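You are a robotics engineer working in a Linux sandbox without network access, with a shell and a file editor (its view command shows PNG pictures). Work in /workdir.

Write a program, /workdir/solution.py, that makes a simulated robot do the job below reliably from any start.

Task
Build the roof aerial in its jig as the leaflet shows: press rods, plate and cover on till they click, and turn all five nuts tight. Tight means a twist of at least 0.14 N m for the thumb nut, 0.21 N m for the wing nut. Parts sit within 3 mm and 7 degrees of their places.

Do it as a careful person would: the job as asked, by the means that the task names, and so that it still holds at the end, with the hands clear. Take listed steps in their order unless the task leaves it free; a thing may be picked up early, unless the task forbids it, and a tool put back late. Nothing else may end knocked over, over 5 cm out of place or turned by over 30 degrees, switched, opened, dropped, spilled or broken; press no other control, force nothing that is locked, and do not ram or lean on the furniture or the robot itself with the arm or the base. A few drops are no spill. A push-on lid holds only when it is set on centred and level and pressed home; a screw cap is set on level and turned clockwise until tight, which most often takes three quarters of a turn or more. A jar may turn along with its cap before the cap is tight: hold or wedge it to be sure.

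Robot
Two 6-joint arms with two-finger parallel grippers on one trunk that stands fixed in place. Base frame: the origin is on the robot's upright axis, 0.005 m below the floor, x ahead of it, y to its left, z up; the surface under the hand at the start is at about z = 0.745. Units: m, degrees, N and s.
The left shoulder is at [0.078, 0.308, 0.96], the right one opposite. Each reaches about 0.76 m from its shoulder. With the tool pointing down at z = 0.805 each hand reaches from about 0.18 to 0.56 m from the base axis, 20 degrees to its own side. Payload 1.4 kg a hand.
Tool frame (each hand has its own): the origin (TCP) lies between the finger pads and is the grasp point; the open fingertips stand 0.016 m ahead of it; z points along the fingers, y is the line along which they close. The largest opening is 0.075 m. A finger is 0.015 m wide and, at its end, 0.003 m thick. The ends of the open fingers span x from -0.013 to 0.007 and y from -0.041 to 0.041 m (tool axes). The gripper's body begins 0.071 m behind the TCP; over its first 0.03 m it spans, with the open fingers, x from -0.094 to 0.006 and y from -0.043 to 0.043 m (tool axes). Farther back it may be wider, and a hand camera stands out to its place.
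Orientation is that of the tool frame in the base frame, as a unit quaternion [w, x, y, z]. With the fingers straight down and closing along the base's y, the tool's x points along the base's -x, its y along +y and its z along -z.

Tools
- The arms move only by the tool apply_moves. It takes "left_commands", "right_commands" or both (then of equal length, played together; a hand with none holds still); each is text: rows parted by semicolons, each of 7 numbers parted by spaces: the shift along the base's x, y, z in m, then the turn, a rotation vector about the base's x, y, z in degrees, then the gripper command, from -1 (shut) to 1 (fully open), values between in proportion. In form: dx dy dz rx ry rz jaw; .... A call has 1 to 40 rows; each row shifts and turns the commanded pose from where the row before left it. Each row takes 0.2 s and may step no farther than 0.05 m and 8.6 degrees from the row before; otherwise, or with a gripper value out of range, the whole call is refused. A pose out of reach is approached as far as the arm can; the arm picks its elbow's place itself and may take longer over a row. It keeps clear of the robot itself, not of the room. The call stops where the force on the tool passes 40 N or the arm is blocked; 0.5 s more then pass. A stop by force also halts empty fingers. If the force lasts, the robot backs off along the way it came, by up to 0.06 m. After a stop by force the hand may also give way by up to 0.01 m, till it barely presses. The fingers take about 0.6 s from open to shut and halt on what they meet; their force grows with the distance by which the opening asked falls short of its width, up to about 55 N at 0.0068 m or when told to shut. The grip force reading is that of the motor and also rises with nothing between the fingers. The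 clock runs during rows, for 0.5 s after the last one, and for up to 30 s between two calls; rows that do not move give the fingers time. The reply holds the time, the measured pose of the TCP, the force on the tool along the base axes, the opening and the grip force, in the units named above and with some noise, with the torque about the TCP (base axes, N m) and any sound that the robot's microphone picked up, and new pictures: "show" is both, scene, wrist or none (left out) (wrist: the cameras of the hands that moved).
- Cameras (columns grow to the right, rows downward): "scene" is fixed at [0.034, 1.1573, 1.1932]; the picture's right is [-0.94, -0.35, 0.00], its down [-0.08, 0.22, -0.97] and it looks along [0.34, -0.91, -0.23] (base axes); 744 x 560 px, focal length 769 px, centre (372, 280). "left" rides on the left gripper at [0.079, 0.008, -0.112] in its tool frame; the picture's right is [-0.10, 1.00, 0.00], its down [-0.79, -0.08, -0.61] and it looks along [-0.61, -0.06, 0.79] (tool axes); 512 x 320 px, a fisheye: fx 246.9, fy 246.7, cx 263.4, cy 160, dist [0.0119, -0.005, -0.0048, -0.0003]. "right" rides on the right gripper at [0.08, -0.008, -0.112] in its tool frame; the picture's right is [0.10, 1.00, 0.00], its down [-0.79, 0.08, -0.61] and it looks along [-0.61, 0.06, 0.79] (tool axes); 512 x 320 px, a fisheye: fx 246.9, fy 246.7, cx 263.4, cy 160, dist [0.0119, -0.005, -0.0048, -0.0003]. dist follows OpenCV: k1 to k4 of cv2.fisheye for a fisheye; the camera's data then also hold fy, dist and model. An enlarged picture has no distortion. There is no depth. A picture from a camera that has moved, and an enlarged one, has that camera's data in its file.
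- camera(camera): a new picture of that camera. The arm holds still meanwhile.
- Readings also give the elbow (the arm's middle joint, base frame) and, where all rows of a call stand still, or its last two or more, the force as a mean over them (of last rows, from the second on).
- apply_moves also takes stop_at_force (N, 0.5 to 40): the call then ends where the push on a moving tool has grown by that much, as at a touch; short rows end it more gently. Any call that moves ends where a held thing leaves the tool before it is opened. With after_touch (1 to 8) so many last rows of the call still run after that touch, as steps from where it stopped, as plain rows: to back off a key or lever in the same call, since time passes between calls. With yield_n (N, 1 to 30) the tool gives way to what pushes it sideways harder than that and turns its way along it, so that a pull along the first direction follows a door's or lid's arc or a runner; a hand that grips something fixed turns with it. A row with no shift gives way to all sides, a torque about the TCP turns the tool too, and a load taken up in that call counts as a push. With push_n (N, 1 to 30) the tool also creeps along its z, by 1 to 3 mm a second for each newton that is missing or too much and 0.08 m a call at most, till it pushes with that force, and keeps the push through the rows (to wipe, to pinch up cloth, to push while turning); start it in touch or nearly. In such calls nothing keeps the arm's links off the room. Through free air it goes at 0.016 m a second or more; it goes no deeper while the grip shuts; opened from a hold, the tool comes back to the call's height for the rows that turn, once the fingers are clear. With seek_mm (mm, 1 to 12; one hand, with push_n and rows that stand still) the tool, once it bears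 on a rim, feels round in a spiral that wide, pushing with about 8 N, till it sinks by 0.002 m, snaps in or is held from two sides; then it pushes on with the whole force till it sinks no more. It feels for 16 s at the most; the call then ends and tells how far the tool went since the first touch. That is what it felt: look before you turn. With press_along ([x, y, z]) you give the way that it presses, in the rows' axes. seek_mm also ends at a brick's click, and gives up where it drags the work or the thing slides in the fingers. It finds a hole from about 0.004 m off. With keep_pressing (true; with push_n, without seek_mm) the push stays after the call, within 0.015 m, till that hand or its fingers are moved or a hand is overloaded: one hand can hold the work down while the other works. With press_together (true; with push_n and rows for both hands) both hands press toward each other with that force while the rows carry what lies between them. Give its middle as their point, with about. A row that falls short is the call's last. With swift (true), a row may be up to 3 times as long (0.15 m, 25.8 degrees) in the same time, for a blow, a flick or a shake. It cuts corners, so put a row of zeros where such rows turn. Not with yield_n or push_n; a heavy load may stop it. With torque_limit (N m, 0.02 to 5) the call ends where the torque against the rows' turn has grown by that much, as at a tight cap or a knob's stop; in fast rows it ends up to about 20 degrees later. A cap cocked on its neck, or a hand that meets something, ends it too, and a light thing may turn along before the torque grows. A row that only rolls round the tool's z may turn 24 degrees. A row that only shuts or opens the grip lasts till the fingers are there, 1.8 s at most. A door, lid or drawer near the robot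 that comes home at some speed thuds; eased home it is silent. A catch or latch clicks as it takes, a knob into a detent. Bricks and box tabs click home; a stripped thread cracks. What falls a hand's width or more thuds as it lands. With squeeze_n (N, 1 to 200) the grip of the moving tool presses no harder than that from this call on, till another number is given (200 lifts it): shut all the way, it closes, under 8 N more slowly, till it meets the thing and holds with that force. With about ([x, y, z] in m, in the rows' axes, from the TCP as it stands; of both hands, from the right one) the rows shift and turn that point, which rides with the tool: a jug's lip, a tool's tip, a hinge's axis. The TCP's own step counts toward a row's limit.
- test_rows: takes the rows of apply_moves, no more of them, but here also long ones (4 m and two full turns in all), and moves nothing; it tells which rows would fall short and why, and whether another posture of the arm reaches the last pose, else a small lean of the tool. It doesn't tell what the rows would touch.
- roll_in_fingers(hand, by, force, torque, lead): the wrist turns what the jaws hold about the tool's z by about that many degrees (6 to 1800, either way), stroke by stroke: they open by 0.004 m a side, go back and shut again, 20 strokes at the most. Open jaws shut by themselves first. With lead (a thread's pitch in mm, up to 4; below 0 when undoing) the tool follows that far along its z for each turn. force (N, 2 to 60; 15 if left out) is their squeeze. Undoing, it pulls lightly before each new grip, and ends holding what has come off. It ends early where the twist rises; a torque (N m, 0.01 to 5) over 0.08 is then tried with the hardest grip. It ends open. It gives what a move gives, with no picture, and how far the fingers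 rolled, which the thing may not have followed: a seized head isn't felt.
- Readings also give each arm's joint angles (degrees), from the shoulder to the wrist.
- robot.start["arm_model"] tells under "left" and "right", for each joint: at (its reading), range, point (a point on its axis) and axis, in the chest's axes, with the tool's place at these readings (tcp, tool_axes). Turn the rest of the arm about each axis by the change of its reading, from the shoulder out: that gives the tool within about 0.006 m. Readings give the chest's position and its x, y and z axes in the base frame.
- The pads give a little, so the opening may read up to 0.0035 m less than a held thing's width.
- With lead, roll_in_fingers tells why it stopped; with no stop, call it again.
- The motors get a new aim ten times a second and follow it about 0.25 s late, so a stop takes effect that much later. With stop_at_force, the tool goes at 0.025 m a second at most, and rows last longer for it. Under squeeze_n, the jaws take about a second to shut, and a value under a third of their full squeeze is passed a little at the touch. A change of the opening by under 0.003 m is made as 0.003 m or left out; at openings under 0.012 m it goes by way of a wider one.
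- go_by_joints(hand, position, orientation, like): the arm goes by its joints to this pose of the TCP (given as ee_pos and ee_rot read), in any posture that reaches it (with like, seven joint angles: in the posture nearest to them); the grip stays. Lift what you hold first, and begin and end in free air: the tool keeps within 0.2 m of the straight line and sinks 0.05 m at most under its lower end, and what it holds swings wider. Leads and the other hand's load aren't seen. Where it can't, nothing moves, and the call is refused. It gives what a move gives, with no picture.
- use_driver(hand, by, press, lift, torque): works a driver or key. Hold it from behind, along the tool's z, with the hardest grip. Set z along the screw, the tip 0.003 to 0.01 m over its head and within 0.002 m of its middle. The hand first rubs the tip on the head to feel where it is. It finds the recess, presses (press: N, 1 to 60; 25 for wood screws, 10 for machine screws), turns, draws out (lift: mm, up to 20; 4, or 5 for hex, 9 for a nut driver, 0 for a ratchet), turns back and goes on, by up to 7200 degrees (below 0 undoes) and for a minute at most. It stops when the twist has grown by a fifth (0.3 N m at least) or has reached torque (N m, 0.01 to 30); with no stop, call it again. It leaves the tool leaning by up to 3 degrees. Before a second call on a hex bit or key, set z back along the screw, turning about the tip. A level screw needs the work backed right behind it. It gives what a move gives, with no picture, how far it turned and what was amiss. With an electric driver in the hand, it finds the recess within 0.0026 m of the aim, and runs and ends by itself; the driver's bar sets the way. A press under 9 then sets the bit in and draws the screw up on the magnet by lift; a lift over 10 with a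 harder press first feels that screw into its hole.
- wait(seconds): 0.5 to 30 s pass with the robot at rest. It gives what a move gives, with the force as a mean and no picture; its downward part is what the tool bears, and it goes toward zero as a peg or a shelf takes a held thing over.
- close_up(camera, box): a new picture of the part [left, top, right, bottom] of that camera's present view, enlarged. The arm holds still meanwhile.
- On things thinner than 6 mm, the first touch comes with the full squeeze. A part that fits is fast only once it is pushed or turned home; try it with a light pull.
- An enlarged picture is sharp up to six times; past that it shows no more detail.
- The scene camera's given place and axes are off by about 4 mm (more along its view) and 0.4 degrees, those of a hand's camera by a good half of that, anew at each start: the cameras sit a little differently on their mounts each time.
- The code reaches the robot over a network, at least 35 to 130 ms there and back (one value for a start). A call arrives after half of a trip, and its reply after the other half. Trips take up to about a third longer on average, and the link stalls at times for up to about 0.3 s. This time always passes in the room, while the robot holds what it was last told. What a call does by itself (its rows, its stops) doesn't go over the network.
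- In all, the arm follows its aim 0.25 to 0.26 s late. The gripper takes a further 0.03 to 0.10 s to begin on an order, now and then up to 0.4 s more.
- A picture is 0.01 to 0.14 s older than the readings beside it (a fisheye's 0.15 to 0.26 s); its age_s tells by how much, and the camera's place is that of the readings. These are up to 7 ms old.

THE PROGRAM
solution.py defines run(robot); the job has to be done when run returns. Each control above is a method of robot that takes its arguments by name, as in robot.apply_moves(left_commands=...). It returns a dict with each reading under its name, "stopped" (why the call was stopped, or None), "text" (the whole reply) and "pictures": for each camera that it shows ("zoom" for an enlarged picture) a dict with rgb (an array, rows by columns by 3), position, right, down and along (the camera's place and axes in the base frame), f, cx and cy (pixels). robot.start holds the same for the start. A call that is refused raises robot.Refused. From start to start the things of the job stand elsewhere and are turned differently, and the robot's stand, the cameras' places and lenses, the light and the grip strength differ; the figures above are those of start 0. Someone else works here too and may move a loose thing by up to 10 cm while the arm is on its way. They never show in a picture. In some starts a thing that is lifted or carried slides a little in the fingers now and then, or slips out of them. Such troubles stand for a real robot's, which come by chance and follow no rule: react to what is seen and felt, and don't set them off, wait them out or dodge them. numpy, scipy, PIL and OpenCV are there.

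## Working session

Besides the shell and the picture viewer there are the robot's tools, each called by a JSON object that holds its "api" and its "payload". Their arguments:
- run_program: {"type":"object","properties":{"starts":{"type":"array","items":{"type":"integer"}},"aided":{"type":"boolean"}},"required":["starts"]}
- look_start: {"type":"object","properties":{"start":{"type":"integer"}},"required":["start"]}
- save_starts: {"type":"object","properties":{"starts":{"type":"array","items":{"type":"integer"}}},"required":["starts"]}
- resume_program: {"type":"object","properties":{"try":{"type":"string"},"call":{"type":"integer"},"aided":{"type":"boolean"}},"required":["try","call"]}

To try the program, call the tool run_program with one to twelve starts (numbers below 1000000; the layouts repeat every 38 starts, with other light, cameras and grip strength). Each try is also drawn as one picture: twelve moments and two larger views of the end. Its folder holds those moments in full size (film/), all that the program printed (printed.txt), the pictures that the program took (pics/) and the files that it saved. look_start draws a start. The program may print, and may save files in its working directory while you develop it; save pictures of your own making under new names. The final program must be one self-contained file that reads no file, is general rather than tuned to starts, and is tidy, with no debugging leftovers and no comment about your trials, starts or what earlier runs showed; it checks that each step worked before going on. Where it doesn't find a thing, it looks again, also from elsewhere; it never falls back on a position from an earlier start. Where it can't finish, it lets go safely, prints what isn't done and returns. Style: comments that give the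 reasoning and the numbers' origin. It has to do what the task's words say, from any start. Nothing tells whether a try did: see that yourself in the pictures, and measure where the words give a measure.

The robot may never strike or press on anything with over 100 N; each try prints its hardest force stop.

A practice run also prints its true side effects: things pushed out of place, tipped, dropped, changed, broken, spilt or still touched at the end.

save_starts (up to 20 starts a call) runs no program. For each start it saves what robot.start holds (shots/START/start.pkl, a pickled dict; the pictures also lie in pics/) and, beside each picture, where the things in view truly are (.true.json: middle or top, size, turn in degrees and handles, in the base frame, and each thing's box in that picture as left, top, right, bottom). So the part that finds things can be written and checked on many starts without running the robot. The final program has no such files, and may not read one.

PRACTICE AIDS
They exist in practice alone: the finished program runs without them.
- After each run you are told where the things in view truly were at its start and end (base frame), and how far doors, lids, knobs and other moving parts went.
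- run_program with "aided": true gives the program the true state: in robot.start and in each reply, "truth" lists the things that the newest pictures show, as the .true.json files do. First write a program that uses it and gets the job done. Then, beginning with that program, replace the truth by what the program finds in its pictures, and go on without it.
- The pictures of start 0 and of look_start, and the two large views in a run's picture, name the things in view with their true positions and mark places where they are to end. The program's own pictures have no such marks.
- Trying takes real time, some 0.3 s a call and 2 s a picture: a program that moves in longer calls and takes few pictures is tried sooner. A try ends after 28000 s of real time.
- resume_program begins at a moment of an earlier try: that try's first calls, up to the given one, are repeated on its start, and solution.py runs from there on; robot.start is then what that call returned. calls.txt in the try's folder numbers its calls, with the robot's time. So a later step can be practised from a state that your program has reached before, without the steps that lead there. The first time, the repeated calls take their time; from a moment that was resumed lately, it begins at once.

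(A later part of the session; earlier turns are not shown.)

View /workdir/dev/m.png

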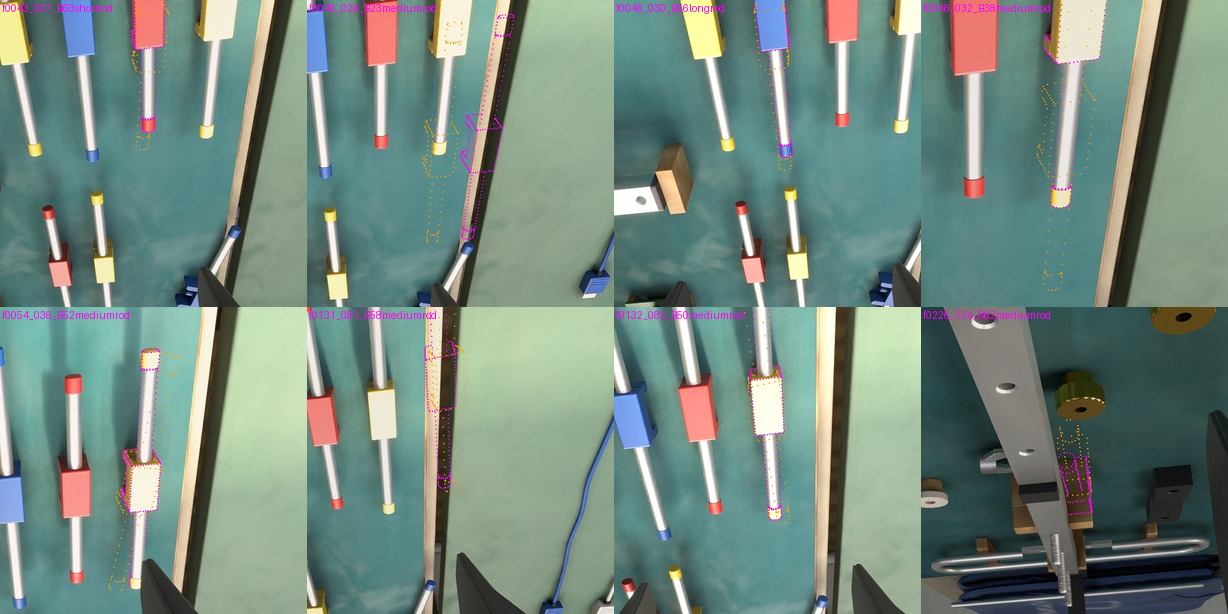

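```bash
cd /workdir/dev; wc -l src/*; cat src/55_kinds* src/65_bench*
```

```text
    97 src/10_geom.py
   148 src/20_shape.py
   140 src/25_parts.py
   125 src/30_view.py
    92 src/40_belief.py
   343 src/50_arm.py
   175 src/55_kinds.py
   120 src/60_sight.py
   291 src/65_bench.py
    90 src/67_path.py
   251 src/70_plan.py
   361 src/75_survey.py
   128 src/80_handle.py
   126 src/85_build.py
   142 src/87_screw.py
   150 src/90_job.py
  2779 total
# ----------------------------------------------------------------------------
# The kinds of part: how each can lie, and how it can be gripped
# ----------------------------------------------------------------------------

# The parts' colours, as their chroma less the mat's.
RED, YELLOW, BLUE, GREY = (-1.25, -0.05), (-0.5, -0.7), (-0.12, 0.45), None


def has_colour(tint, colour):
    return (unit(tint) @ unit(np.array(colour)) > 0.9) & (norm(tint, axis=-1) > 0.55 * norm(colour))


def leans_to(tint, colour):
    """Whether a tint lies off grey towards this colour more than any other; glare doesn't change that."""
    along = (tint + TEAL) @ unit(np.array([colour, RED, YELLOW, BLUE, (0, 0)]) + TEAL).T
    return along[..., 0] >= along.max(-1).clip(0.15) - 1e-6


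# T is the tool's pose in the part's axes. fits: it may seat the part. squirms: closing may turn the part.
Grip = namedtuple("Grip", "T width cost fits squirms", defaults=[False, False])


def pinches(centre, across, depths, width, rolls=(0,), pitches=range(-180, 180, 10), cost=0.0, fits=35,
            sideways=(0,)):
    """Grips that close along across, the fingertips some depth beyond centre.

    They are pitched about the closing line, rolled out of it and shifted sideways. Those
    within fits degrees of upright may also put the part in its place.
    """
    centre, across = np.array(centre, float), unit(np.array(across, float))
    side = unit(np.cross(Z, across)) if abs(across[2]) < 0.999 else Y
    for s, depth, roll, pitch, x in itertools.product(SIDES, depths, rolls, pitches, sideways):
        T = shift(*centre) @ rotation_of([s * side, s * across, np.cross(side, across)])
        T = T @ turn(Y * pitch) @ turn(X * roll) @ shift(x, 0, depth - FINGERTIP)
        awkward = cost + abs(roll) / 30 + 0.3 * depths.index(depth)
        yield Grip(T, width, awkward, angle(T[:3, 2], -Z) < fits)


def from_below(centre, across, width):
    """Slanting grips for turning over a part that lies upside down."""
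    return pinches(centre, across, (2,), width, pitches=[s * a for s in SIDES for a in range(130, 155, 5)], cost=0.8)


def by_corner(grip):
    """The grip shifted so that a leaning blade bears near its lowest corner."""
    return grip._replace(T=grip.T @ shift(np.clip(15 * grip.T[2, 0], -5, 3.5)))


class Kind:
    """order is its symmetry about z. At the start it lies upright, or in one of the turns of found.

    It may be put down upright or in the turns of rests. Put down with one of the
    leans, either way, it rocks upright.
    """

    def __init__(self, name, shape, colour, order, grips, found=(), rests=(), leans=(), propped=False, twists=()):
        self.name, self.shape, self.colour, self.order, self.propped = name, shape, colour, order, propped
        self.is_rod, self.is_round = name.endswith("rod"), name.endswith(("nut", "washer"))
        self.postures = [self.grounded(turn(r)) for r in [0 * Z, *found]]
        self.rests = [self.grounded(turn(r)) for r in [0 * Z, *rests]]
        self.leanings = [self.grounded(turn(lean * s)) for lean in leans for s in SIDES]
        if propped and shape.boxes[:, 1, 2].max() < 20:
            # On their blocks these can be gripped below their undersides; they then fall the last bit.
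            self.leanings.append(shift(0, 0, 6))
        self.grips = [g for g in map(self.closed, itertools.chain(*grips)) if g]
        self.twists = list(itertools.chain(*twists))

    def grounded(self, T):
        return shift(0, 0, -at(T, self.shape.corners)[:, 2].min()) @ T

    def tumbled(self):
        """Postures about 15 degrees apart, with every side up that looks different, but no long thing on end."""
        postures = [self.grounded(turn(level(a) * tilt))
                    for tilt in range(0, {"washer": 60, "cover": 90, "wing nut": 135}.get(self.name, 180) + 1, 15)
                    for a in np.arange(0, 360 / self.order, 90 / max(round(6 * np.sin(tilt * RAD)), 0.25))]
        return [T for T in postures if at(T, self.shape.middle)[2] < self.shape.middle[2] + 42]

    def closed(self, grip):
        """The grip centred on what lies between the blades, unless more than was meant does."""
        points = at(inv(grip.T), self.shape.cloud)
        outside = np.where(abs(points[:, 1]) < grip.width / 2 + 16, FINGER.distance(points * [1, 0, 1] + Y), np.inf)
        between = points[outside < 0, 1]
        if len(between) and abs(np.ptp(between) - grip.width) < 3.5 and PALM.distance(points).min() > 5:
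            # On their way in, the blades may land on what stands out right beside them.
            grazing = np.ptp(points[outside < 2.2, 1]) > np.ptp(between) + 4
            return Grip(grip.T @ shift(0, (between.min() + between.max()) / 2, 0), np.ptp(between),
                        grip.cost + grazing, grip.fits)

    def holding(self, T):
        """The grip that the fingers get by closing at T, if any; the likelier the part is to squirm, the dearer."""
        points = at(inv(T), np.r_[self.shape.cloud, self.shape.corners])
        outside = FINGER.solids[0].planes
        outside = outside[abs(outside[:, 1]) < 0.01]
        outside = (points @ outside[:, :3].T + outside[:, 3]).max(1)
        # It should come to the same if the blades are off by a millimetre or two.
        sure, maybe = points[outside < -2], points[outside < 1]
        if len(sure) < 2 or np.ptp(sure[:, 1]) < 6 or np.ptp(maybe[:, 1]) > WIDEST - 8:
            return None
        low, high = sure[:, 1].min(), sure[:, 1].max()
        one, other = sure[sure[:, 1] < low + 0.5, ::2], sure[sure[:, 1] > high - 0.5, ::2]
        skew = norm(one[:, None] - other, axis=2).min() / (high - low)
        unsure = np.ptp(maybe[:, 1]) - (high - low)
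        T = T @ shift(0, (low + high) / 2, 0)
        if skew < 0.7 and unsure < 3.5 and PALM.distance(at(inv(T), self.shape.cloud)).min() > 5:
            # The pads' friction is about 0.4; half of it is counted on.
            squirms = skew > 0.2 or unsure > 1.2
            shallow = np.ptp(np.r_[points[outside < -4, 1], (low + high) / 2]) < high - low - 0.3
            lever = norm(at(T, Z * 10) - self.shape.middle)
            return Grip(T, high - low, 3 + 10 * skew + 4 * squirms + 2 * shallow + lever / 30, squirms=squirms)

    def nearest(self, T, other):
        """Of the poses that look the same as T, the one turned most like another."""
        yaw = bearing((inv(T) @ other)[:3, 0])
        return T @ turn(Z * (yaw - wrap(yaw, 360 / self.order)))


def level(degrees):
    return np.array([np.cos(degrees * RAD), np.sin(degrees * RAD), 0])


def rod_kind(name, half, colour):
    grips = [pinches((0, 0, 20), X, (5.5, 4), 16),
             pinches((0, 0, 6), Y, (3.5, 1.5), 27.6, cost=0.2, fits=0)]
    for y, a in itertools.product((-26, 26, 17 - half, half - 17), range(0, 360, 10)):
        grips.append(pinches((0, y, 19.5), level(a)[[0, 2, 1]], (4.5,), 8, cost=abs(y) / 100, fits=0,
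                             pitches=np.arange(-45, 46, 15) + 180 * (a >= 180)))
    return Kind(name, rod_shape(half), colour, 2, grips, found=[Y * 90, Y * 180],
                rests=[Y * 90, Y * -90, Y * 180], leans=[Y * 12])


def make_kinds():
    rolls = (0, -8, 8, -16, 16, -24, 24)
    pitches = (-40, -30, -20, -15, -10, -5, 0, 5, 15, 30)
    kinds = [
        rod_kind("short rod", 60, RED), rod_kind("medium rod", 68, YELLOW), rod_kind("long rod", 76, BLUE),
        Kind("plate", plate_shape(), GREY, 2, [pinches((0, 0, 17), X, (4, 2), 50)],
             leans=[Y * 35, X * 70]),
        Kind("dipole", dipole_shape(), GREY, 1,
             [pinches((x, y * s, 6.5), X, (6,), width) for s in SIDES for x, y, width in ((23, 24, 7), (0, 56, 53.5))],
             leans=[Y * 55], propped=True),
        Kind("balun", balun_shape(), GREY, 2,
             [pinches((0, 0, 9), X, (3.2,), 16), pinches((0, 0, 9), Y, (3.2, 2), 11.4),
              *(from_below((0, y, 1.5), X, 24) for y in (-22, 22))],
             leans=[Y * 50, X * 75], propped=True),
        Kind("thumb nut", thumb_nut_shape(), YELLOW, 360,
             [pinches((0, 0, 11.5), level(a), (3,), 22.4) for a in range(0, 180, 30)]
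             + [from_below((0, 0, 8.5), level(a), 22.4) for a in range(0, 180, 30)],
             rests=[level(a) * 100 for a in range(0, 360, 30)], leans=[level(a) * 25 for a in range(0, 180, 30)],
             twists=[map(by_corner, pinches((0, 0, 12), X, (0,), 22.4, pitches=pitches))]),
        Kind("cover", cover_shape(), GREY, 2, [pinches((0, 0, 20), X, (8,), 50, rolls[:5])],
             rests=[X * 90, X * -90], leans=[X * 35]),
        Kind("reflector", reflector_shape(), GREY, 1,
             [pinches((-22.3, 0, 95), X, (10,), 12), pinches((4, 0, 13.4), Y, (4,), 27.8)], propped=True),
        Kind("washer", washer_shape(), GREY, 360,
             [pinches((0, 0, 2), level(a), (depth,), 23.2, cost=cost)
              for a in range(0, 180, 30) for depth, cost in ((3, 0), (1.2, 1))], propped=True),
        Kind("wing nut", wing_nut_shape(), GREY, 2,
             [pinches((0, 0, 14), X, (4, 2), 32.6), pinches((0, 0, 6), Y, (3.5,), 13.4),
              pinches((0, 0, 11), X, (3,), 32.6, cost=0.8, fits=0, sideways=(-3.5, 2.5)),
              *(pinches((0, 6.7 * s, 4.6), Z, (4,), 9.3, pitches=np.arange(-20, 21, 10) + a, cost=0.2)
                for s in SIDES for a in (-90, 90))],
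             found=[X * 88, X * 118], rests=[X * 88, X * -88], leans=[X * 25, X * 35],
             twists=[pinches((0, 0, 14), X, (3,), 32.6, pitches=pitches),
                     pinches((0, 0, 7), Y, (3,), 13.4, pitches=pitches, cost=0.3)]),
        Kind("saddle", saddle_shape(), GREY, 2,
             [pinches((x, 0, 8), Y, (5, 2), 24, rolls) for x in (-16, 16)]
             + [from_below((x, 0, 5), Y, 24) for x in (-36, 36)],
             rests=[X * 90, X * -90], leans=[X * 45, Y * 70]),
        Kind("strap", strap_shape(), YELLOW, 2,
             [pinches((x, 0, z), Y, (7, 5), 24, rolls) for x, z in ((0, 12), (-18, 2), (18, 2))],
             rests=[X * 90, X * -90], leans=[X * 45, Y * 70], propped=True),
    ]
    return {kind.name: kind for kind in kinds}


# ----------------------------------------------------------------------------
# The bench: what is where, measuring it, and moving about without touching it
# ----------------------------------------------------------------------------

# The leaflet on its stand behind the jig, the window sill above it, and the wall.
BACKDROP = Shape([Solid([(x, y, z) for x, z in ((192, 0), (316, 265), (400, 0)) for y in (-198, 228)]),
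                  box((330, 400), 600, (235, 290)), box((400, 450), 600, (0, 600))], spacing=50)
# The robot's platform and shoulders, in its base frame.
TRUNK = Shape([box((-200, 160), 440, (780, 860))]
              + [tube((60, 300 * s, 860), (60, 300 * s, 1020), 62) for s in SIDES], spacing=50)

# How a loose thing may differ from its last known pose, and a held one from its last hold.
STRAY = [3, 3, 0.2, 0.3, 0.3, 4]
SLIP = [2, 0.7, 2, 2, 5, 2]
# True fits find two thirds or more of their edges; a wrong shape finds little over half.
CONVINCING = 0.62


class Thing:
    def __init__(self, kind, belief):
        self.kind, self.shape = kind, kind.shape
        self.place = Unknown(belief, np.eye(4), about(0, 0))  # in its holder's axes, or the world's
        self.holder = None
        self.known = self.handy = self.threaded = self.fitted = False
        self.presses = 0  # since it was last set on
        self.misses = 0  # grips in a row that shut on nothing

    def pose(self):
        return self.holder.pose() @ self.place.value if self.holder else self.place.value

    def middle(self):
        return at(self.pose(), self.shape.middle)

    def level_spread(self, spread):
        """A covariance for its pose, from deviations along and about the world's axes."""
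        return covariance(spread, inv(self.pose()) @ shift(*self.middle()))


class Bench:
    def __init__(self, robot):
        self.robot = robot
        self.belief = Belief(12 + len(STEPS))
        # The jig in the base frame: somewhere on the table ahead, within the arms' reach.
        self.stand = Unknown(self.belief, shift(430, 0, 750), [90, 110, 12, 0.1, 0.1, 12])
        self.heard = []
        self.arms = [Arm(robot, side, self.belief, self.stand, self.heard) for side in ("left", "right")]
        self.fisheye = Lens(robot.start["pictures"]["left"])
        self.kinds = make_kinds()
        self.jig = Thing(Kind("jig", jig_shape(), None, 1, []), self.belief)
        self.jig.known = self.jig.fitted = True
        self.parts = [Thing(self.kinds[step.kind], self.belief) for step in STEPS]
        self.rests = np.empty((0, 3))  # the blocks on which thin parts lay
        self.tried = []  # the tool poses at which the present step has been tried
        self.eyes = []  # from where things were last looked for
        self.surveyed = False
        self.lost = None  # a part that has just gone missing
        self.unseen = 0  # pictures in a row in which the aerial wasn't found

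    def standing(self, but=None):
        return [t for t in [self.jig, *self.parts] if t.known and not t.holder and t is not but]

    def cloud(self, but=None):
        return np.concatenate([at(t.pose(), t.shape.cloud) for t in self.standing(but)])

    # --- measuring

    def seen_by(self, arm, thing):
        """The thing's pose in the axes of the arm's camera."""
        camera = arm.mount.estimate() if thing.holder else arm.camera()
        return camera.inverse() @ thing.place.estimate()

    def screens(self, but=None):
        """The shapes and poses of all that may hide something, the robot's own trunk too."""
        return [(t.shape, t.pose()) for t in self.standing(but)] + [(TRUNK, inv(self.stand.value))]

    def sight_test(self, arm, but=None, margin=0.3):
        """A function that tells which points, in the camera's axes, nothing hides."""
        camera = arm.pose() @ arm.mount.value
        held = [(arm.held.shape, arm.held.pose())] if arm.held not in (None, but) else []
        others = [(shape, inv(P) @ camera) for shape, P in self.screens(but) + held]

        def in_sight(points):
            clear = ~arm.hides(points, 2.2 + margin / 2)
            rays = unit(points)
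            for shape, T in others:
                near = norm(np.cross(rays, at(inv(T), shape.middle)), axis=1) < shape.radius + 2 * margin
                near = np.flatnonzero(near & clear)
                if len(near):
                    clear[near] = ~shape.hides(at(T, points[near] - rays[near]), T[:3, 3], margin)
            return clear

        return in_sight

    def screened(self, arm, T, point, but=None):
        """The share of a nut's breadth round a point that other things hide, with the tool at T."""
        points = np.array([at(T, arm.mount.value[:3, 3])] + [point + 13 * level(a) for a in range(0, 360, 30)])
        others = [(shape, at(inv(P), points)) for shape, P in self.screens(but)]
        return np.any([shape.hides(p[1:], p[0]) for shape, p in others], 0).mean()

    def close_up(self, arm, points, margin=8):
        """A picture that takes in these points of the world and a margin (mm) round them."""
        points = at(inv(arm.pose() @ arm.mount.value), points)
        uv = self.fisheye.pixels(points)
        size = np.ptp(uv, axis=0).max() + 2 * margin * self.fisheye.f[0] / norm(points, axis=1).mean()
        # A frame of 86 pixels is enlarged six times, past which it shows no more.
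        half = np.clip(size, 86, 230) // 2
        middle = np.clip((uv.min(0) + uv.max(0)) // 2, half, self.fisheye.size - half)
        return arm.snap([*(middle - half), *(middle + half)])

    def colour_match(self, arm, fit, kind):
        """1 if the fitted shape covers the colours that it should, else less."""
        def share(test, points, hidden=1.0):
            points = at(fit.T, points)
            seen = fit.picture.shows(points) & fit.in_sight(points)
            tints = sample(fit.picture.chroma, fit.picture.pixels(points[None]))[0] - arm.mat
            return test(tints[seen]).mean() if seen.sum() > 8 else hidden

        own, solids = kind.colour, fit.shape.solids
        if kind.is_rod:
            # The bare tube may cover a fifth of the clip and over half of an end cap.
            clip, *caps = (share(lambda t: leans_to(t, own), solids[k].surface(2)) for k in (0, 4, 6))
            fit.note = int(clip * 100), int(min(caps) * 100)  #dev
            return min(1, 0.4 + 0.8 * clip) * min(1, 0.85 + 0.5 * min(caps))
        solid = share(lambda t: norm(t, axis=1) > OFF_MAT * 0.7, fit.shape.cloud)
        # Glare whitens brass, so only a wrong colour counts against a fit.
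        wrong = max(share(lambda t: has_colour(t, colour), solids[0].surface(2), 0)
                    for colour in (RED, YELLOW, BLUE) if colour != own)
        fit.note = int(solid * 100), int(wrong * 100)  #dev
        return min(1, solid / 0.55) * min(1, 1.2 - 0.5 * wrong)

    def measure(self, arm, picture, thing, least=0.4):
        """Fits a thing to a picture and takes the result in; tells whether it was there."""
        def predict():
            return self.seen_by(arm, thing)

        if thing.holder:
            doubt = covariance(SLIP, inv(thing.place.value) @ shift(0, 0, 10))
        else:
            doubt = thing.level_spread(about(0.7, 0.1 if thing is self.jig else 0.7) if thing.fitted else STRAY)
        guess, in_sight = predict(), self.sight_test(arm, thing)
        spread = self.belief.spread(guess) + doubt
        fit = Fit(picture, thing.shape, guess.T, spread, in_sight).best()
        if thing.fitted and fit.score < CONVINCING and fit.length > 80:
            # The arm may be farther from its readings than was thought.
            wider = Fit(picture, thing.shape, guess.T, spread + covariance(about(4, 0)), in_sight).best()
            fit = wider if wider.score > max(CONVINCING, fit.score + 0.08) else fit
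        if not thing.fitted and not thing.holder and thing.kind.is_rod:
            fit.score *= self.colour_match(arm, fit, thing.kind)
        if fit.score >= least:
            T, noise = fit.reading()
            if thing is self.jig:
                # So slim a thing doesn't show how it is rolled about its length.
                noise = noise + covariance([0, 0, 0, 0, 5, 0], shift(0, 0, BOOM_TOP))
            surprise = self.belief.surprise(guess, T, noise)  #dev
            for share in (0.01, 0.1, 1):
                if self.belief.surprise(guess, T, noise) > 4.5:
                    if thing.fitted:
                        arm.slack.loosen(covariance(about(5, 1)) * share)
                    if thing is not self.jig:
                        thing.place.loosen(doubt * share)
            self.belief.update(predict, T, noise)
        DEV.fit(self, arm, thing, fit, guess, locals().get("surprise"))  #dev
        return fit.score >= least

    def look(self, arm, thing, margin=8):
        picture = self.close_up(arm, at(thing.pose(), thing.shape.corners), margin)
        return self.measure(arm, picture, thing)

    def measure_hold(self, thing):
        """Measures how a part sits in the fingers; tells whether that worked."""
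        if self.look(thing.holder, thing):
            return True
        thing.place.loosen(9 * covariance(SLIP, inv(thing.place.value)))
        return self.look(thing.holder, thing, 20)

    # --- keeping clear

    def reach_cost(self, arm, T):
        """For tool poses: near 0 in the middle of the joints' ranges, infinite at their ends."""
        q = arm.rough_angles(T)
        # The elbow keeps well bent: near straight, a millimetre moves it by degrees.
        room = np.minimum(q - LOWEST, HIGHEST - q) - [5, 5, 17, 2.5, 2.5, 2.5]
        strain = (STRETCHED - q[..., 2]).clip(0) / 45
        return np.where(room.min(-1) > 0, 0.4 * np.exp(-abs(room) / 8).sum(-1) + strain ** 2, np.inf)

    def clearance(self, T, gap, cloud, floor=0.0):
        """How far the hand at pose T keeps from the points and the floor.

        Its pose is known to a degree or two, so less counts the farther from the fingertips.
        """
        tip = Z * FINGERTIP
        hand = hand_points(gap)
        room = (at(T, hand)[:, 2] - floor - 0.03 * (FINGERTIP - hand[:, 2])).min()
        points = at(inv(T), cloud)
        points = points[(abs(points - [0, 0, -90]) < [130, 80, 130]).all(1)]
        for shape, p in ((FINGER, np.c_[points[:, 0], abs(points[:, 1]) - gap / 2, points[:, 2]]),
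                         (PALM, points[points[:, 2] < -35])):
            if len(p):
                room = min(room, (shape.distance(p) - 0.03 * abs(p - tip)[:, 2]).min())
        return room

    def elbow_room(self, arm, T, cloud, q=None):
        """How far the wrist keeps from everything, and the hand from the backdrop and the robot itself."""
        hand = at(T, hand_points(arm.gap))
        poses = [arm.stand() @ link for link in links(arm.rough_angles(T) if q is None else q)]
        motor = at(poses[3], [[-45, 0, 74]])
        upper = at(inv(poses[1]), hand)
        upper[:, 2] -= upper[:, 2].clip(0, 264)
        return min(BACKDROP.distance(hand).min() - 4, BACKDROP.distance(motor).min() - 55, motor[0, 2] - 50,
                   norm(cloud[cloud[:, 2] > motor[0, 2] - 70] - motor, axis=1).min(initial=999) - 50,
                   TRUNK.distance(at(self.stand.value, hand)).min() - 16, norm(upper, axis=1).min() - 55)

    def way_out(self, T, gap, cloud, thing=None, least=-np.inf):
        """Two shifts that draw the hand at T, with a part, away through the most room; none if that's too little."""
        cloud = cloud[norm(cloud - T[:3, 3], axis=1) < 280]
        P = thing and thing.pose()
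        near = thing and cloud[norm(cloud - thing.middle(), axis=1) < thing.shape.radius + 130]

        @functools.cache
        def room(*offset):
            own = np.inf
            if thing:
                points = at(inv(P), near - offset)
                points = points[norm(points - thing.shape.middle, axis=1) < thing.shape.radius + 6]
                own = thing.shape.distance(points).min(initial=own)
            return own if own < least else min(own, self.clearance(shift(*offset) @ T, gap, cloud, -99), 9)

        def cages(offset):
            points = at(inv(T), near - offset)
            points = points[(abs(points + Z * 30) < [95, gap / 2, 38]).all(1)]
            return FINGER.distance(points * [1, 0, 1] + Y).min(initial=1) < 0

        # What lies under something else has to come out sideways first.
        sidesteps = [3 * Z + far * level(a) for far in (8, 18, 35, 55, 80) for a in range(0, 360, 45) if thing]
        best, way = np.inf, None
        for first, away in itertools.product([3 * Z, -3 * T[:3, 2]] + sidesteps, (Z, unit(Z - T[:3, 2]), -T[:3, 2])):
            last, tightness = first + away * STANDOFF, 0
            for offset in [*np.linspace(0, first, 3 + int(norm(first) / 10))[1:-1], *np.linspace(first, last, 7)]:
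                tightness += np.exp(-room(*offset) / 3) if room(*offset) > least else np.inf
                if tightness >= best - 0.2:
                    break
            else:
                # Whatever else is still between the fingers would come along.
                if not (thing and cages(last)):
                    best, way = tightness, (first, last)
            if best < 0.9 or way and np.isfinite(least):
                break
        return way

    def travel(self, arm, T):
        """Takes the tool to a pose over everything that stands between."""
        for other in self.arms:
            if other is not arm:
                self.park(other)
        self.swing(arm, arm.angles(T).clip(LOWEST, HIGHEST))

    def park(self, arm):
        if abs(arm.goal - arm.aside).max() > 5:
            self.swing(arm, arm.aside)
        # Whatever stops the other arm also resets this one's commanded pose.
        arm.adrift = True

    def swing(self, arm, end):
        opening = arm.opening
        for _ in range(3):
            arm.regain()
            start = arm.goal
            way, margin = Pathfinder(self, arm, end).way()
            DEV.say("swing", arm.side, len(way), margin)  #dev
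            # Where it is tight, the hand goes slowly, and its fingers open only on arrival.
            tight = margin < WIDE_BERTH and not arm.held and abs(opening - arm.gap) > 3
            if tight:
                arm.jaws(min(opening, arm.gap))
            if arm.swing(*way, speed=np.sqrt(margin / WIDE_BERTH)) and not arm.is_caught():
                if arm.opening != opening:
                    arm.jaws(opening)
                return
            # Something is in the way, perhaps because the load has shifted in the fingers.
            DEV.say("  !! caught", arm.q - arm.goal)  #dev
            back = [start, *way][-2] - arm.q
            arm.swing(arm.q + back * min(1, 40 / (abs(back) @ SWEEP)), speed=0.3)
            if arm.held:
                self.measure_hold(arm.held)
        raise Mishap("the arm is stopped on its way")


@functools.lru_cache(64)
def hand_points(gap):
    finger = FINGER.corners + Y * gap / 2
    return np.concatenate([finger, finger * [1, -1, 1], PALM.corners])
```

```bash
cd /workdir/dev; cat src/75_survey*
```

```text
# ----------------------------------------------------------------------------
# Finding the jig and the parts
# ----------------------------------------------------------------------------

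# Places to look at, in two rounds: all over the mat, as high as the aerial,
# and down into the strip that the boom hides from the robot.
STRIP = [(22, y, 8) for y in (-40, 60, -170, 190)]
LOOKOUTS = [[(x * s - 15, y, 62) for y, s in ((130, 1), (390, -1), (-110, 1), (-370, -1)) for x in (-115, 0, 115)] + STRIP,
            [(x, y, 62) for y in (450, 260, 60, -60, -240, -420) for x in (-165, -65, 35, 155)] + STRIP]

# How a part is taken to lie: as at the start, a little off that, or any way at all.
FLAT, ASKEW, TUMBLED = range(3)


def best_of(fits, count):
    return sorted(fits, key=lambda fit: -fit.score)[:count]


class Surveyor(Bench):
    def wide_view(self, arm):
        """A whole picture. It also gives the mat's colour, against which all others are judged."""
        picture = arm.snap()
        chroma = picture.chroma[::3, ::3].reshape(-1, 2)
        for _ in range(4):
            near = chroma[norm(chroma - arm.mat, axis=1) < 0.2]
            if len(near) > 200:
                arm.mat = np.median(near, 0)
        return picture

    def find_fingers(self, arm):
        """Measures how the camera sits on the hand, from the open fingers against the mat."""
        def predict():
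            return arm.mount.estimate().inverse()

        for s in SIDES:
            shape = Shape([Solid((piece.points + Y * WIDEST / 2) * [1, s, 1]) for piece in FINGER.solids[:2]])
            picture = self.close_up(arm, [at(arm.pose(), [0, s * WIDEST / 2, 0])])
            fit = Fit(picture, shape, predict().T, self.belief.spread(predict()),
                      lambda points: points[:, 2] > 0).best()
            DEV.show(fit, "fingers")  #dev
            if fit.score > 0.4:
                T, noise = fit.reading()
                self.belief.update(predict, T, noise + covariance(about(0.1, 2), shift(0, s * WIDEST / 2, 10)))
            DEV.say("fingers", arm.side, fit.score, as_six(inv(arm.given_mount) @ arm.mount.value))  #dev

    def rough_jig(self, arm, picture):
        """The jig's pose that best explains which pixels show mat, and the share that it explains."""
        pixels = np.mgrid[0:picture.size[0]:5, 0:picture.size[1]:5].reshape(2, -1).T
        rays = picture.rays(pixels)
        free = picture.shows(rays) & ~arm.hides(rays * 400, 5)
        rays, (u, v) = rays[free], pixels[free].T
        teal = norm(picture.chroma[v, u] - arm.mat, axis=1) < OFF_MAT
        guess = self.seen_by(arm, self.jig)
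        root = np.linalg.cholesky(self.belief.spread(guess))

        def agreement(draw):
            camera = inv(guess.T @ nudge(root @ draw))
            ways = rays @ camera[:3, :3].T
            (x, y, _), (bx, by, _) = ((camera[:3, 3] + ways * (z - camera[2, 3]) / ways[:, 2:].clip(None, -0.01)).T
                                      for z in (0, BOOM_TOP - 5))
            # The mat's outline, less the leaflet and the boom.
            mat = (abs(x - 86) < 264) & (abs(y - 5) < 477) & ((x < 196) | (abs(y - 12) > 216))
            return np.mean(teal == (mat & ((abs(bx) > 11) | (abs(by - 5) > 298))))

        # Draws poses at random, then again and again round the best tenth of them.
        random = np.random.default_rng(0)
        draws = random.normal(size=(3000, 6))
        for _ in range(20):
            best = np.array(sorted(draws, key=lambda d: 0.0005 * d @ d - agreement(d))[:50])
            draws = random.multivariate_normal(best.mean(0), 1.4 * np.cov(best.T), 500)
        return guess.T @ nudge(root @ best.mean(0)), agreement(best[0]) * (teal.mean() > 0.2)

    def sight_jig(self, arm, near, reach=150):
        """Measures the stretch of the jig nearest to a point."""
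        y = np.clip(near[1], reach - 300, 300 - reach)
        picture = self.close_up(arm, [(0, y - reach, BOOM_TOP), (0, y + reach, BOOM_TOP)])
        return self.measure(arm, picture, self.jig)

    def find_jig(self):
        for arm in self.arms:
            arm.swing(arm.aside)
        for arm in self.arms:
            # Postures with the hand high over the table's middle, then its sides.
            for heading in (-30, -5, -50):
                arm.swing(np.array([heading * arm.sign, 14, 78, 84, 0, -heading * arm.sign]))
                picture = self.wide_view(arm)
                T, share = self.rough_jig(arm, picture)
                fit = Fit(picture, self.jig.shape, T, covariance([7, 11, 8, 2, 3, 1]),
                          self.sight_test(arm, self.jig)).best()
                DEV.show(fit, "roughjig")  #dev
                DEV.say("rough jig", arm.side, share, fit.score, as_six(inv(T) @ fit.T))  #dev
                if share > 0.8 and fit.score > 0.45:
                    self.belief.update(lambda: self.seen_by(arm, self.jig), fit.T,
                                       covariance([2, 2, 3, 1, 6, 0.5], shift(0, 0, BOOM_TOP)))
                    if self.sight_jig(arm, Y * 150 * arm.sign):
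                        break
            else:
                raise GiveUp("the jig isn't to be seen")
            self.find_fingers(arm)
            arm.swing(arm.aside)

    def aim_camera(self, point, distance, arms=None, but=None):
        """Takes the handier arm's camera to where it has a point in sight; returns that arm, if any."""
        options = []
        for arm in arms or self.arms:
            ahead = bearing(point - arm.stand()[:3, 3])
            for yaw, lean, side in itertools.product((0, ahead / 2, ahead, -50, 50, -90, 90), range(-10, 41, 5), (0, -15, 15)):
                # The middle of what the fingers leave in view lies 17 degrees off the tool's axis.
                T = (shift(*point) @ turn(Z * yaw) @ turn(X * side) @ turn(Y * (180 - lean))
                     @ shift(*-arm.given_mount[:3, 3] - at(turn(Y * -17), Z * distance)))
                cost = self.reach_cost(arm, T) + (abs(lean + 5) + abs(side) + abs(yaw) / 3) / 100
                cost += sum(np.exp(-(norm(at(T, arm.given_mount[:3, 3]) - eye) / 55) ** 4) for eye in self.eyes[-3:])
                options.append((cost - 0.3 * (point[1] * arm.sign > 0), arm, T))
        cloud, least, best = self.cloud(), np.inf, None
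        for cost, arm, T in sorted(options, key=lambda option: option[0]):
            if cost < least:
                cost += 5 * self.screened(arm, T, point, but)
            if cost < least and self.elbow_room(arm, T, cloud) > 15 and self.clearance(T, WIDEST, cloud) > 25:
                least, best, pose = cost, arm, T
        if not best:
            return self.aim_camera(point, distance + 40, arms, but) if distance < 300 else None
        DEV.say("aim", best.side, point, least, best.rough_angles(pose), self.screened(best, pose, point, but))  #dev
        best.opening = WIDEST
        self.eyes += [at(pose, best.given_mount[:3, 3])] * self.surveyed
        self.travel(best, pose)
        return best

    def blobs(self, arm, picture, near, spacing=np.inf):
        """Points on whatever stands out from the mat and is no known thing, each with its blob's radius."""
        pitch = 2.5
        ground = np.mgrid[-195:260:pitch, -480:540:pitch, 8:9][..., 0].transpose(1, 2, 0)
        seen = at(inv(arm.pose() @ arm.mount.value), ground)
        clear = picture.shows(seen) & (norm((ground - near)[..., :2], axis=2) < 270)
        clear[clear] = self.sight_test(arm, margin=4)(seen[clear]) & (BACKDROP.distance(ground[clear]) > 14)
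        tint = sample(picture.chroma, picture.pixels(seen)) - arm.mat

        def thick(mask, cells):
            return cv2.morphologyEx(np.uint8(mask), cv2.MORPH_OPEN, np.ones((cells, cells), np.uint8)) > 0

        def pieces(mask):
            count, labels, stats, _ = cv2.connectedComponentsWithStats(np.uint8(mask & clear))
            for k in sorted(range(1, count), key=lambda k: -stats[k, 4]):
                if stats[k, 4] * pitch ** 2 > 45:
                    (x, y), radius = cv2.minEnclosingCircle(np.float32(ground[labels == k][:, :2]))
                    yield np.array([x, y, 8]), radius, labels == k

        # A rod's clip also shows by its colour where the rod has rolled off the mat.
        for colour in (RED, YELLOW, BLUE):
            for middle, _, _ in pieces(thick(has_colour(tint, colour), 3)):
                yield middle, 0
        other = (ground[..., 0] > -MAT[0]) & (abs(ground[..., 1]) < MAT[1]) & (norm(tint, axis=2) > OFF_MAT)
        DEV.masks(sample(picture.rgb, picture.pixels(seen)), [(0, has_colour(tint, c)) for c in (RED, YELLOW, BLUE)] + [(0, other)], clear)  #dev
        for middle, radius, mask in pieces(other):
            for core, _, _ in pieces(thick(mask, 7)):
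                yield core, radius
            yield middle, radius
            if radius > 1.5 * spacing:
                yield from zip(thinned(ground[mask], spacing / 2), itertools.repeat(radius))

    def stuff_test(self, arm, picture, but, step=4):
        """A function that tells how well a fit covers what is neither mat nor a known thing: 1 at best."""
        camera = arm.pose() @ arm.mount.value
        pixels = (np.indices(picture.size // step).T + 0.5) * step
        rays = picture.rays(pixels).reshape(-1, 3)
        seen = rays * camera[2, 3] / -(rays @ camera[2, :3]).clip(None, -0.05)[:, None]
        ground = at(camera, seen)
        leaflet = BACKDROP.distance(ground) < 4
        clear = self.sight_test(arm, but, 1.5)(seen) & ~leaflet & (ground[:, 0] > -MAT[0]) & (abs(ground[:, 1]) < MAT[1])
        # Bare metal mirrors the mat, so mat inside the shape counts only half against it.
        stuff = np.where(norm(sample(picture.chroma, pixels) - arm.mat, axis=2) > OFF_MAT * 0.7, 1, -0.5)
        # Where no mat is behind it there's no telling; but the leaflet's print would fit anything.
        clear, hidden = clear.reshape(stuff.shape), 0.5 * ~leaflet.reshape(stuff.shape)

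        def covers(fit):
            inside = fit.silhouette(step)
            beside = cv2.dilate(inside, np.ones((9, 9))) - cv2.dilate(inside, np.ones((3, 3)))
            return (np.where(clear, stuff, hidden) * inside - clear * stuff.clip(0) * beside).sum() / (inside.sum() + 20)

        return covers

    def guesses(self, kind, eye, point, scatter, lying, others):
        """Poses of a kind of part on the line of sight to a point, each with its covariance."""
        sight = point - eye
        # Thin parts lie on blocks at the start. doubt is of the height and the two tilts.
        heights, *doubt = ([3], 8, 12, 12) if lying else ([6], 5, 1.5, 1.5) if kind.propped else ([0], 0.3, 1, 1)
        postures = kind.postures
        if lying == TUMBLED:
            # It may also have fallen onto other things.
            beneath = others[norm(np.cross(others - point, unit(sight)), axis=1) < kind.shape.radius + scatter]
            postures, heights = kind.tumbled(), np.arange(3, min(beneath[:, 2].max(initial=0) + 10, 70), 22)
        if lying and kind.is_rod:
            # Off the mat's edge a rod lies lower, and rolled by any angle.
            postures = postures + [shift(0, 0, -2) @ turn(Y * roll) @ shift(*-kind.shape.middle)
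                                   for roll in range(50, 160, 20)]
        step = np.clip(6 / kind.shape.radius / RAD, 6 if lying == TUMBLED else 4, 15)
        for rest, height in itertools.product(postures, heights):
            centre = at(rest, kind.shape.middle)
            if height < 10 or centre[2] + height < 75 + kind.shape.middle[2]:
                place = eye + sight * (min(centre[2], 20) + height - eye[2]) / sight[2]
                spread = covariance([scatter, scatter, *doubt, step], inv(rest) @ shift(*centre))
                for yaw in np.arange(0, 360 / kind.order if abs(rest[2, 2]) > 0.99 else 360, step):
                    yield shift(*place[:2], height) @ turn(Z * yaw) @ shift(*-centre[:2]) @ rest, spread

    def recognise(self, arm, picture, kind, middle, scatter, but=None, lying=FLAT):
        """The best fit, if any, of a kind of part near the line of sight to a point, however it is turned."""
        camera, in_sight = arm.pose() @ arm.mount.value, self.sight_test(arm, but)
        blind, others = self.belief.spread(arm.camera().inverse()), np.r_[self.cloud(but), self.rests]
        # Among so many postures, some fit any straight edges; the outline has to fit as well.
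        covers = self.stuff_test(arm, picture, but) if lying == TUMBLED and not kind.is_rod else lambda fit: 1

        def start(P, spread):
            fit = Fit(picture, kind.shape, inv(camera) @ P, spread + covariance(blind, inv(P)), in_sight)
            fit.kind, fit.place, fit.doubt = kind, P, spread
            return fit.shifted(rough=True)

        def finish(fit):
            P = camera @ fit.refine().T
            fit.raw = fit.score, covers(fit)  #dev
            fit.score *= min(1, fit.share / 0.6) * self.colour_match(arm, fit, kind) * min(1, 0.7 + 0.4 * covers(fit))
            # A neighbour that looks alike isn't taken for it.
            fit.score *= all(norm(at(P, kind.shape.middle) - other.middle()) > 12 for other in self.standing(but))
            if lying == TUMBLED:
                # It has to rest on something; a single picture tells its distance to a few mm.
                points = at(P, kind.shape.cloud)
                lowest = points[points[:, 0] > -MAT[0] - 20, 2].min(initial=99)
                fit.score *= 1 if abs(min(kind.shape.distance(at(inv(P), others)).min(), lowest - 3)) < 9 else 0.85
            return fit

        starts = [fit for guess in self.guesses(kind, camera[:3, 3], middle, scatter, lying, others) for fit in start(*guess)]
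        starts = sorted(best_of(starts, 3000), key=lambda fit: -fit.score * (0.5 + covers(fit)))
        fits = [finish(fit) for fit in starts[:[3 * len(kind.postures) + 1, 10 + 18 * kind.is_rod, 80][lying]]]
        # The postures tried are far apart, so the best are shaken a few times to find a better one near by.
        random = np.random.default_rng(0)
        for _ in range(4 * (lying == TUMBLED)):
            fits += [finish(other) for fit in best_of(fits, 8)
                     for jolt in random.multivariate_normal(np.zeros(6), fit.doubt / 2, 5)
                     for other in start(camera @ fit.T @ nudge(jolt), fit.doubt)]
        return best_of(fits, 1)

    def make_out(self, arm, picture, kind, middle, scatter, but=None, enough=1):
        """As recognise, in any posture. The freer a fit is to tilt, the more edges it finds by chance."""
        fits = []
        for lying, chance in ((FLAT, 0), (ASKEW, 0.03), (TUMBLED, 0.06)):
            if all(fit.score < enough for fit in fits):
                for fit in self.recognise(arm, picture, kind, middle, scatter, but, lying):
                    fit.score -= chance
                    DEV.blob(middle, lying, None, [fit], fit)  #dev
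                    fits += [fit] * int(lying != TUMBLED or fit.score > CONVINCING)
        return best_of(fits, 1)

    def adopt(self, arm, thing, fit):
        thing.known, thing.holder = True, None
        thing.place.reset(fit.place, fit.doubt)
        self.belief.update(lambda: self.seen_by(arm, thing), *fit.reading())

    def spot_again(self, arm, thing):
        """Measures a loose part, without trusting how it was turned; tells whether it is still there."""
        picture = self.close_up(arm, at(thing.pose(), thing.shape.corners))
        if self.measure(arm, picture, thing, CONVINCING):
            return True
        fits = self.make_out(arm, picture, thing.kind, thing.middle(), 10, thing, CONVINCING + 0.06)
        score = max([fit.score for fit in fits] + [CONVINCING - 0.07])
        if self.measure(arm, picture, thing, score - 0.02):
            return True
        if fits and fits[0].score == score:
            self.adopt(arm, thing, fits[0])
            return True
        return False

    def view_afresh(self, thing):
        """Takes a camera to a new view of a part; returns its arm."""
        arm = self.aim_camera(thing.middle(), 190 + thing.shape.radius / 2, but=thing)
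        if not arm:
            raise Mishap("no camera gets near it")
        self.sight_jig(arm, thing.middle())
        return arm

    def missing(self):
        return {t.kind: t for t in self.parts if not t.known}

    def inspect(self, arm, wide, near, lying, skipped):
        """Tries the missing parts on each blob round a point."""
        tried = []
        while wanted := set(self.missing()) - {skipped}:
            for middle, radius in self.blobs(arm, wide, near):
                if norm((middle - near)[:2]) > 190 or any(
                        norm(middle - before) < 8 and (size or not radius) for before, size in tried):
                    continue
                tried.append((middle, radius))
                kinds = [k for k in self.kinds.values() if (k.shape.radius < 2.2 * radius + 12 if radius else k.is_rod)]
                if not wanted & set(kinds):
                    continue
                picture = self.close_up(arm, [middle], min(max(k.shape.radius for k in kinds), 1.3 * radius or 80) + 12)
                # Of the shapes that fit, the one that explains the most edge is taken. Kinds that
                # aren't missing join in, so that one of them isn't mistaken for another.
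                fits = []
                for kind in sorted(kinds, key=lambda k: k not in wanted):
                    if kind in wanted or any(f.score > CONVINCING for f in fits):
                        fits += self.recognise(arm, picture, kind, middle, 4 + kind.shape.radius / 8,
                                               lying=ASKEW if middle[1] > MAT[1] else lying)
                fit = max(fits, key=lambda f: (f.score - 0.55) * f.length, default=None)
                DEV.blob(middle, radius, None, fits, fit)  #dev
                if fit and fit.score > CONVINCING and fit.kind in wanted:
                    self.adopt(arm, self.missing()[fit.kind], fit)
                    # What was found may be the blob's neighbour.
                    tried.pop()
                    break
            else:
                return

    def hunt(self, arm, wide, near, thing):
        """Tries a lost part in every posture: on all that is unexplained round a point, and on what it fell onto."""
        radius, fell, last = thing.shape.radius, thing.pose(), thing.middle()
        spacing, tried, fits = 12 + radius / 2, [], []
        points = [middle for middle, size in self.blobs(arm, wide, near, spacing)
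                  if norm((middle - near)[:2]) < 190 and (size > radius / 4 or thing.kind.colour and not size)]
        tops = self.cloud()
        tops = tops[(tops[:, 2] > 20) & (norm((tops - last)[:, :2], axis=1) < 50)]
        for group in (points, thinned(tops, spacing) if norm((near - last)[:2]) < 130 else []):
            for point in sorted(group, key=lambda p: norm((p - last)[:2]) // 80):
                if all(norm(point - before) > spacing for before in tried) and all(f.score < 0.7 for f in fits):
                    tried.append(point)
                    picture = self.close_up(arm, [point], radius + spacing)
                    fits += self.make_out(arm, picture, thing.kind, point, spacing / 2)
        for fit in best_of(fits, 1):
            if fit.score > CONVINCING:
                self.adopt(arm, thing, fit)
                # A chance fit doesn't stand up to a look from elsewhere.
                if not self.spot_again(self.view_afresh(thing), thing):
                    thing.known, thing.place.value = False, fell

    def search(self, kind=None, lost=None):
        """Looks for all missing parts or one of a kind; for one that was lost, first where it last was."""
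        def count():
            return sum(t.known for t in self.parts if t.kind is kind)

        before = count()
        rounds = [np.array(points, float) for points in LOOKOUTS]
        if lost:
            near = np.r_[lost.middle()[:2], 8]
            rounds = [[near]] * 2 + [sorted(points, key=lambda p: norm(p - near)) for points in rounds]
        for k, points in enumerate(rounds):
            for point in points:
                arm = self.missing() and count() == before and self.aim_camera(point, 220 if k % 2 else 260)
                if not arm:
                    continue
                self.sight_jig(arm, point)
                wide, knocked = self.wide_view(arm), []
                if lost and k == 0:
                    # It may have knocked its neighbours. Those that aren't found elsewhere count as covered up.
                    knocked = [t for t in self.standing() if not t.fitted and t.kind is not kind
                               and norm(t.middle() - near) < t.shape.radius + 80 and not self.spot_again(arm, t)]
                for thing in knocked:
                    thing.known = False
                self.inspect(arm, wide, point, ASKEW if k % 2 or knocked else FLAT, lost and kind)
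                for thing in knocked:
                    thing.known = True
                if lost:
                    self.hunt(arm, wide, point, lost)
```

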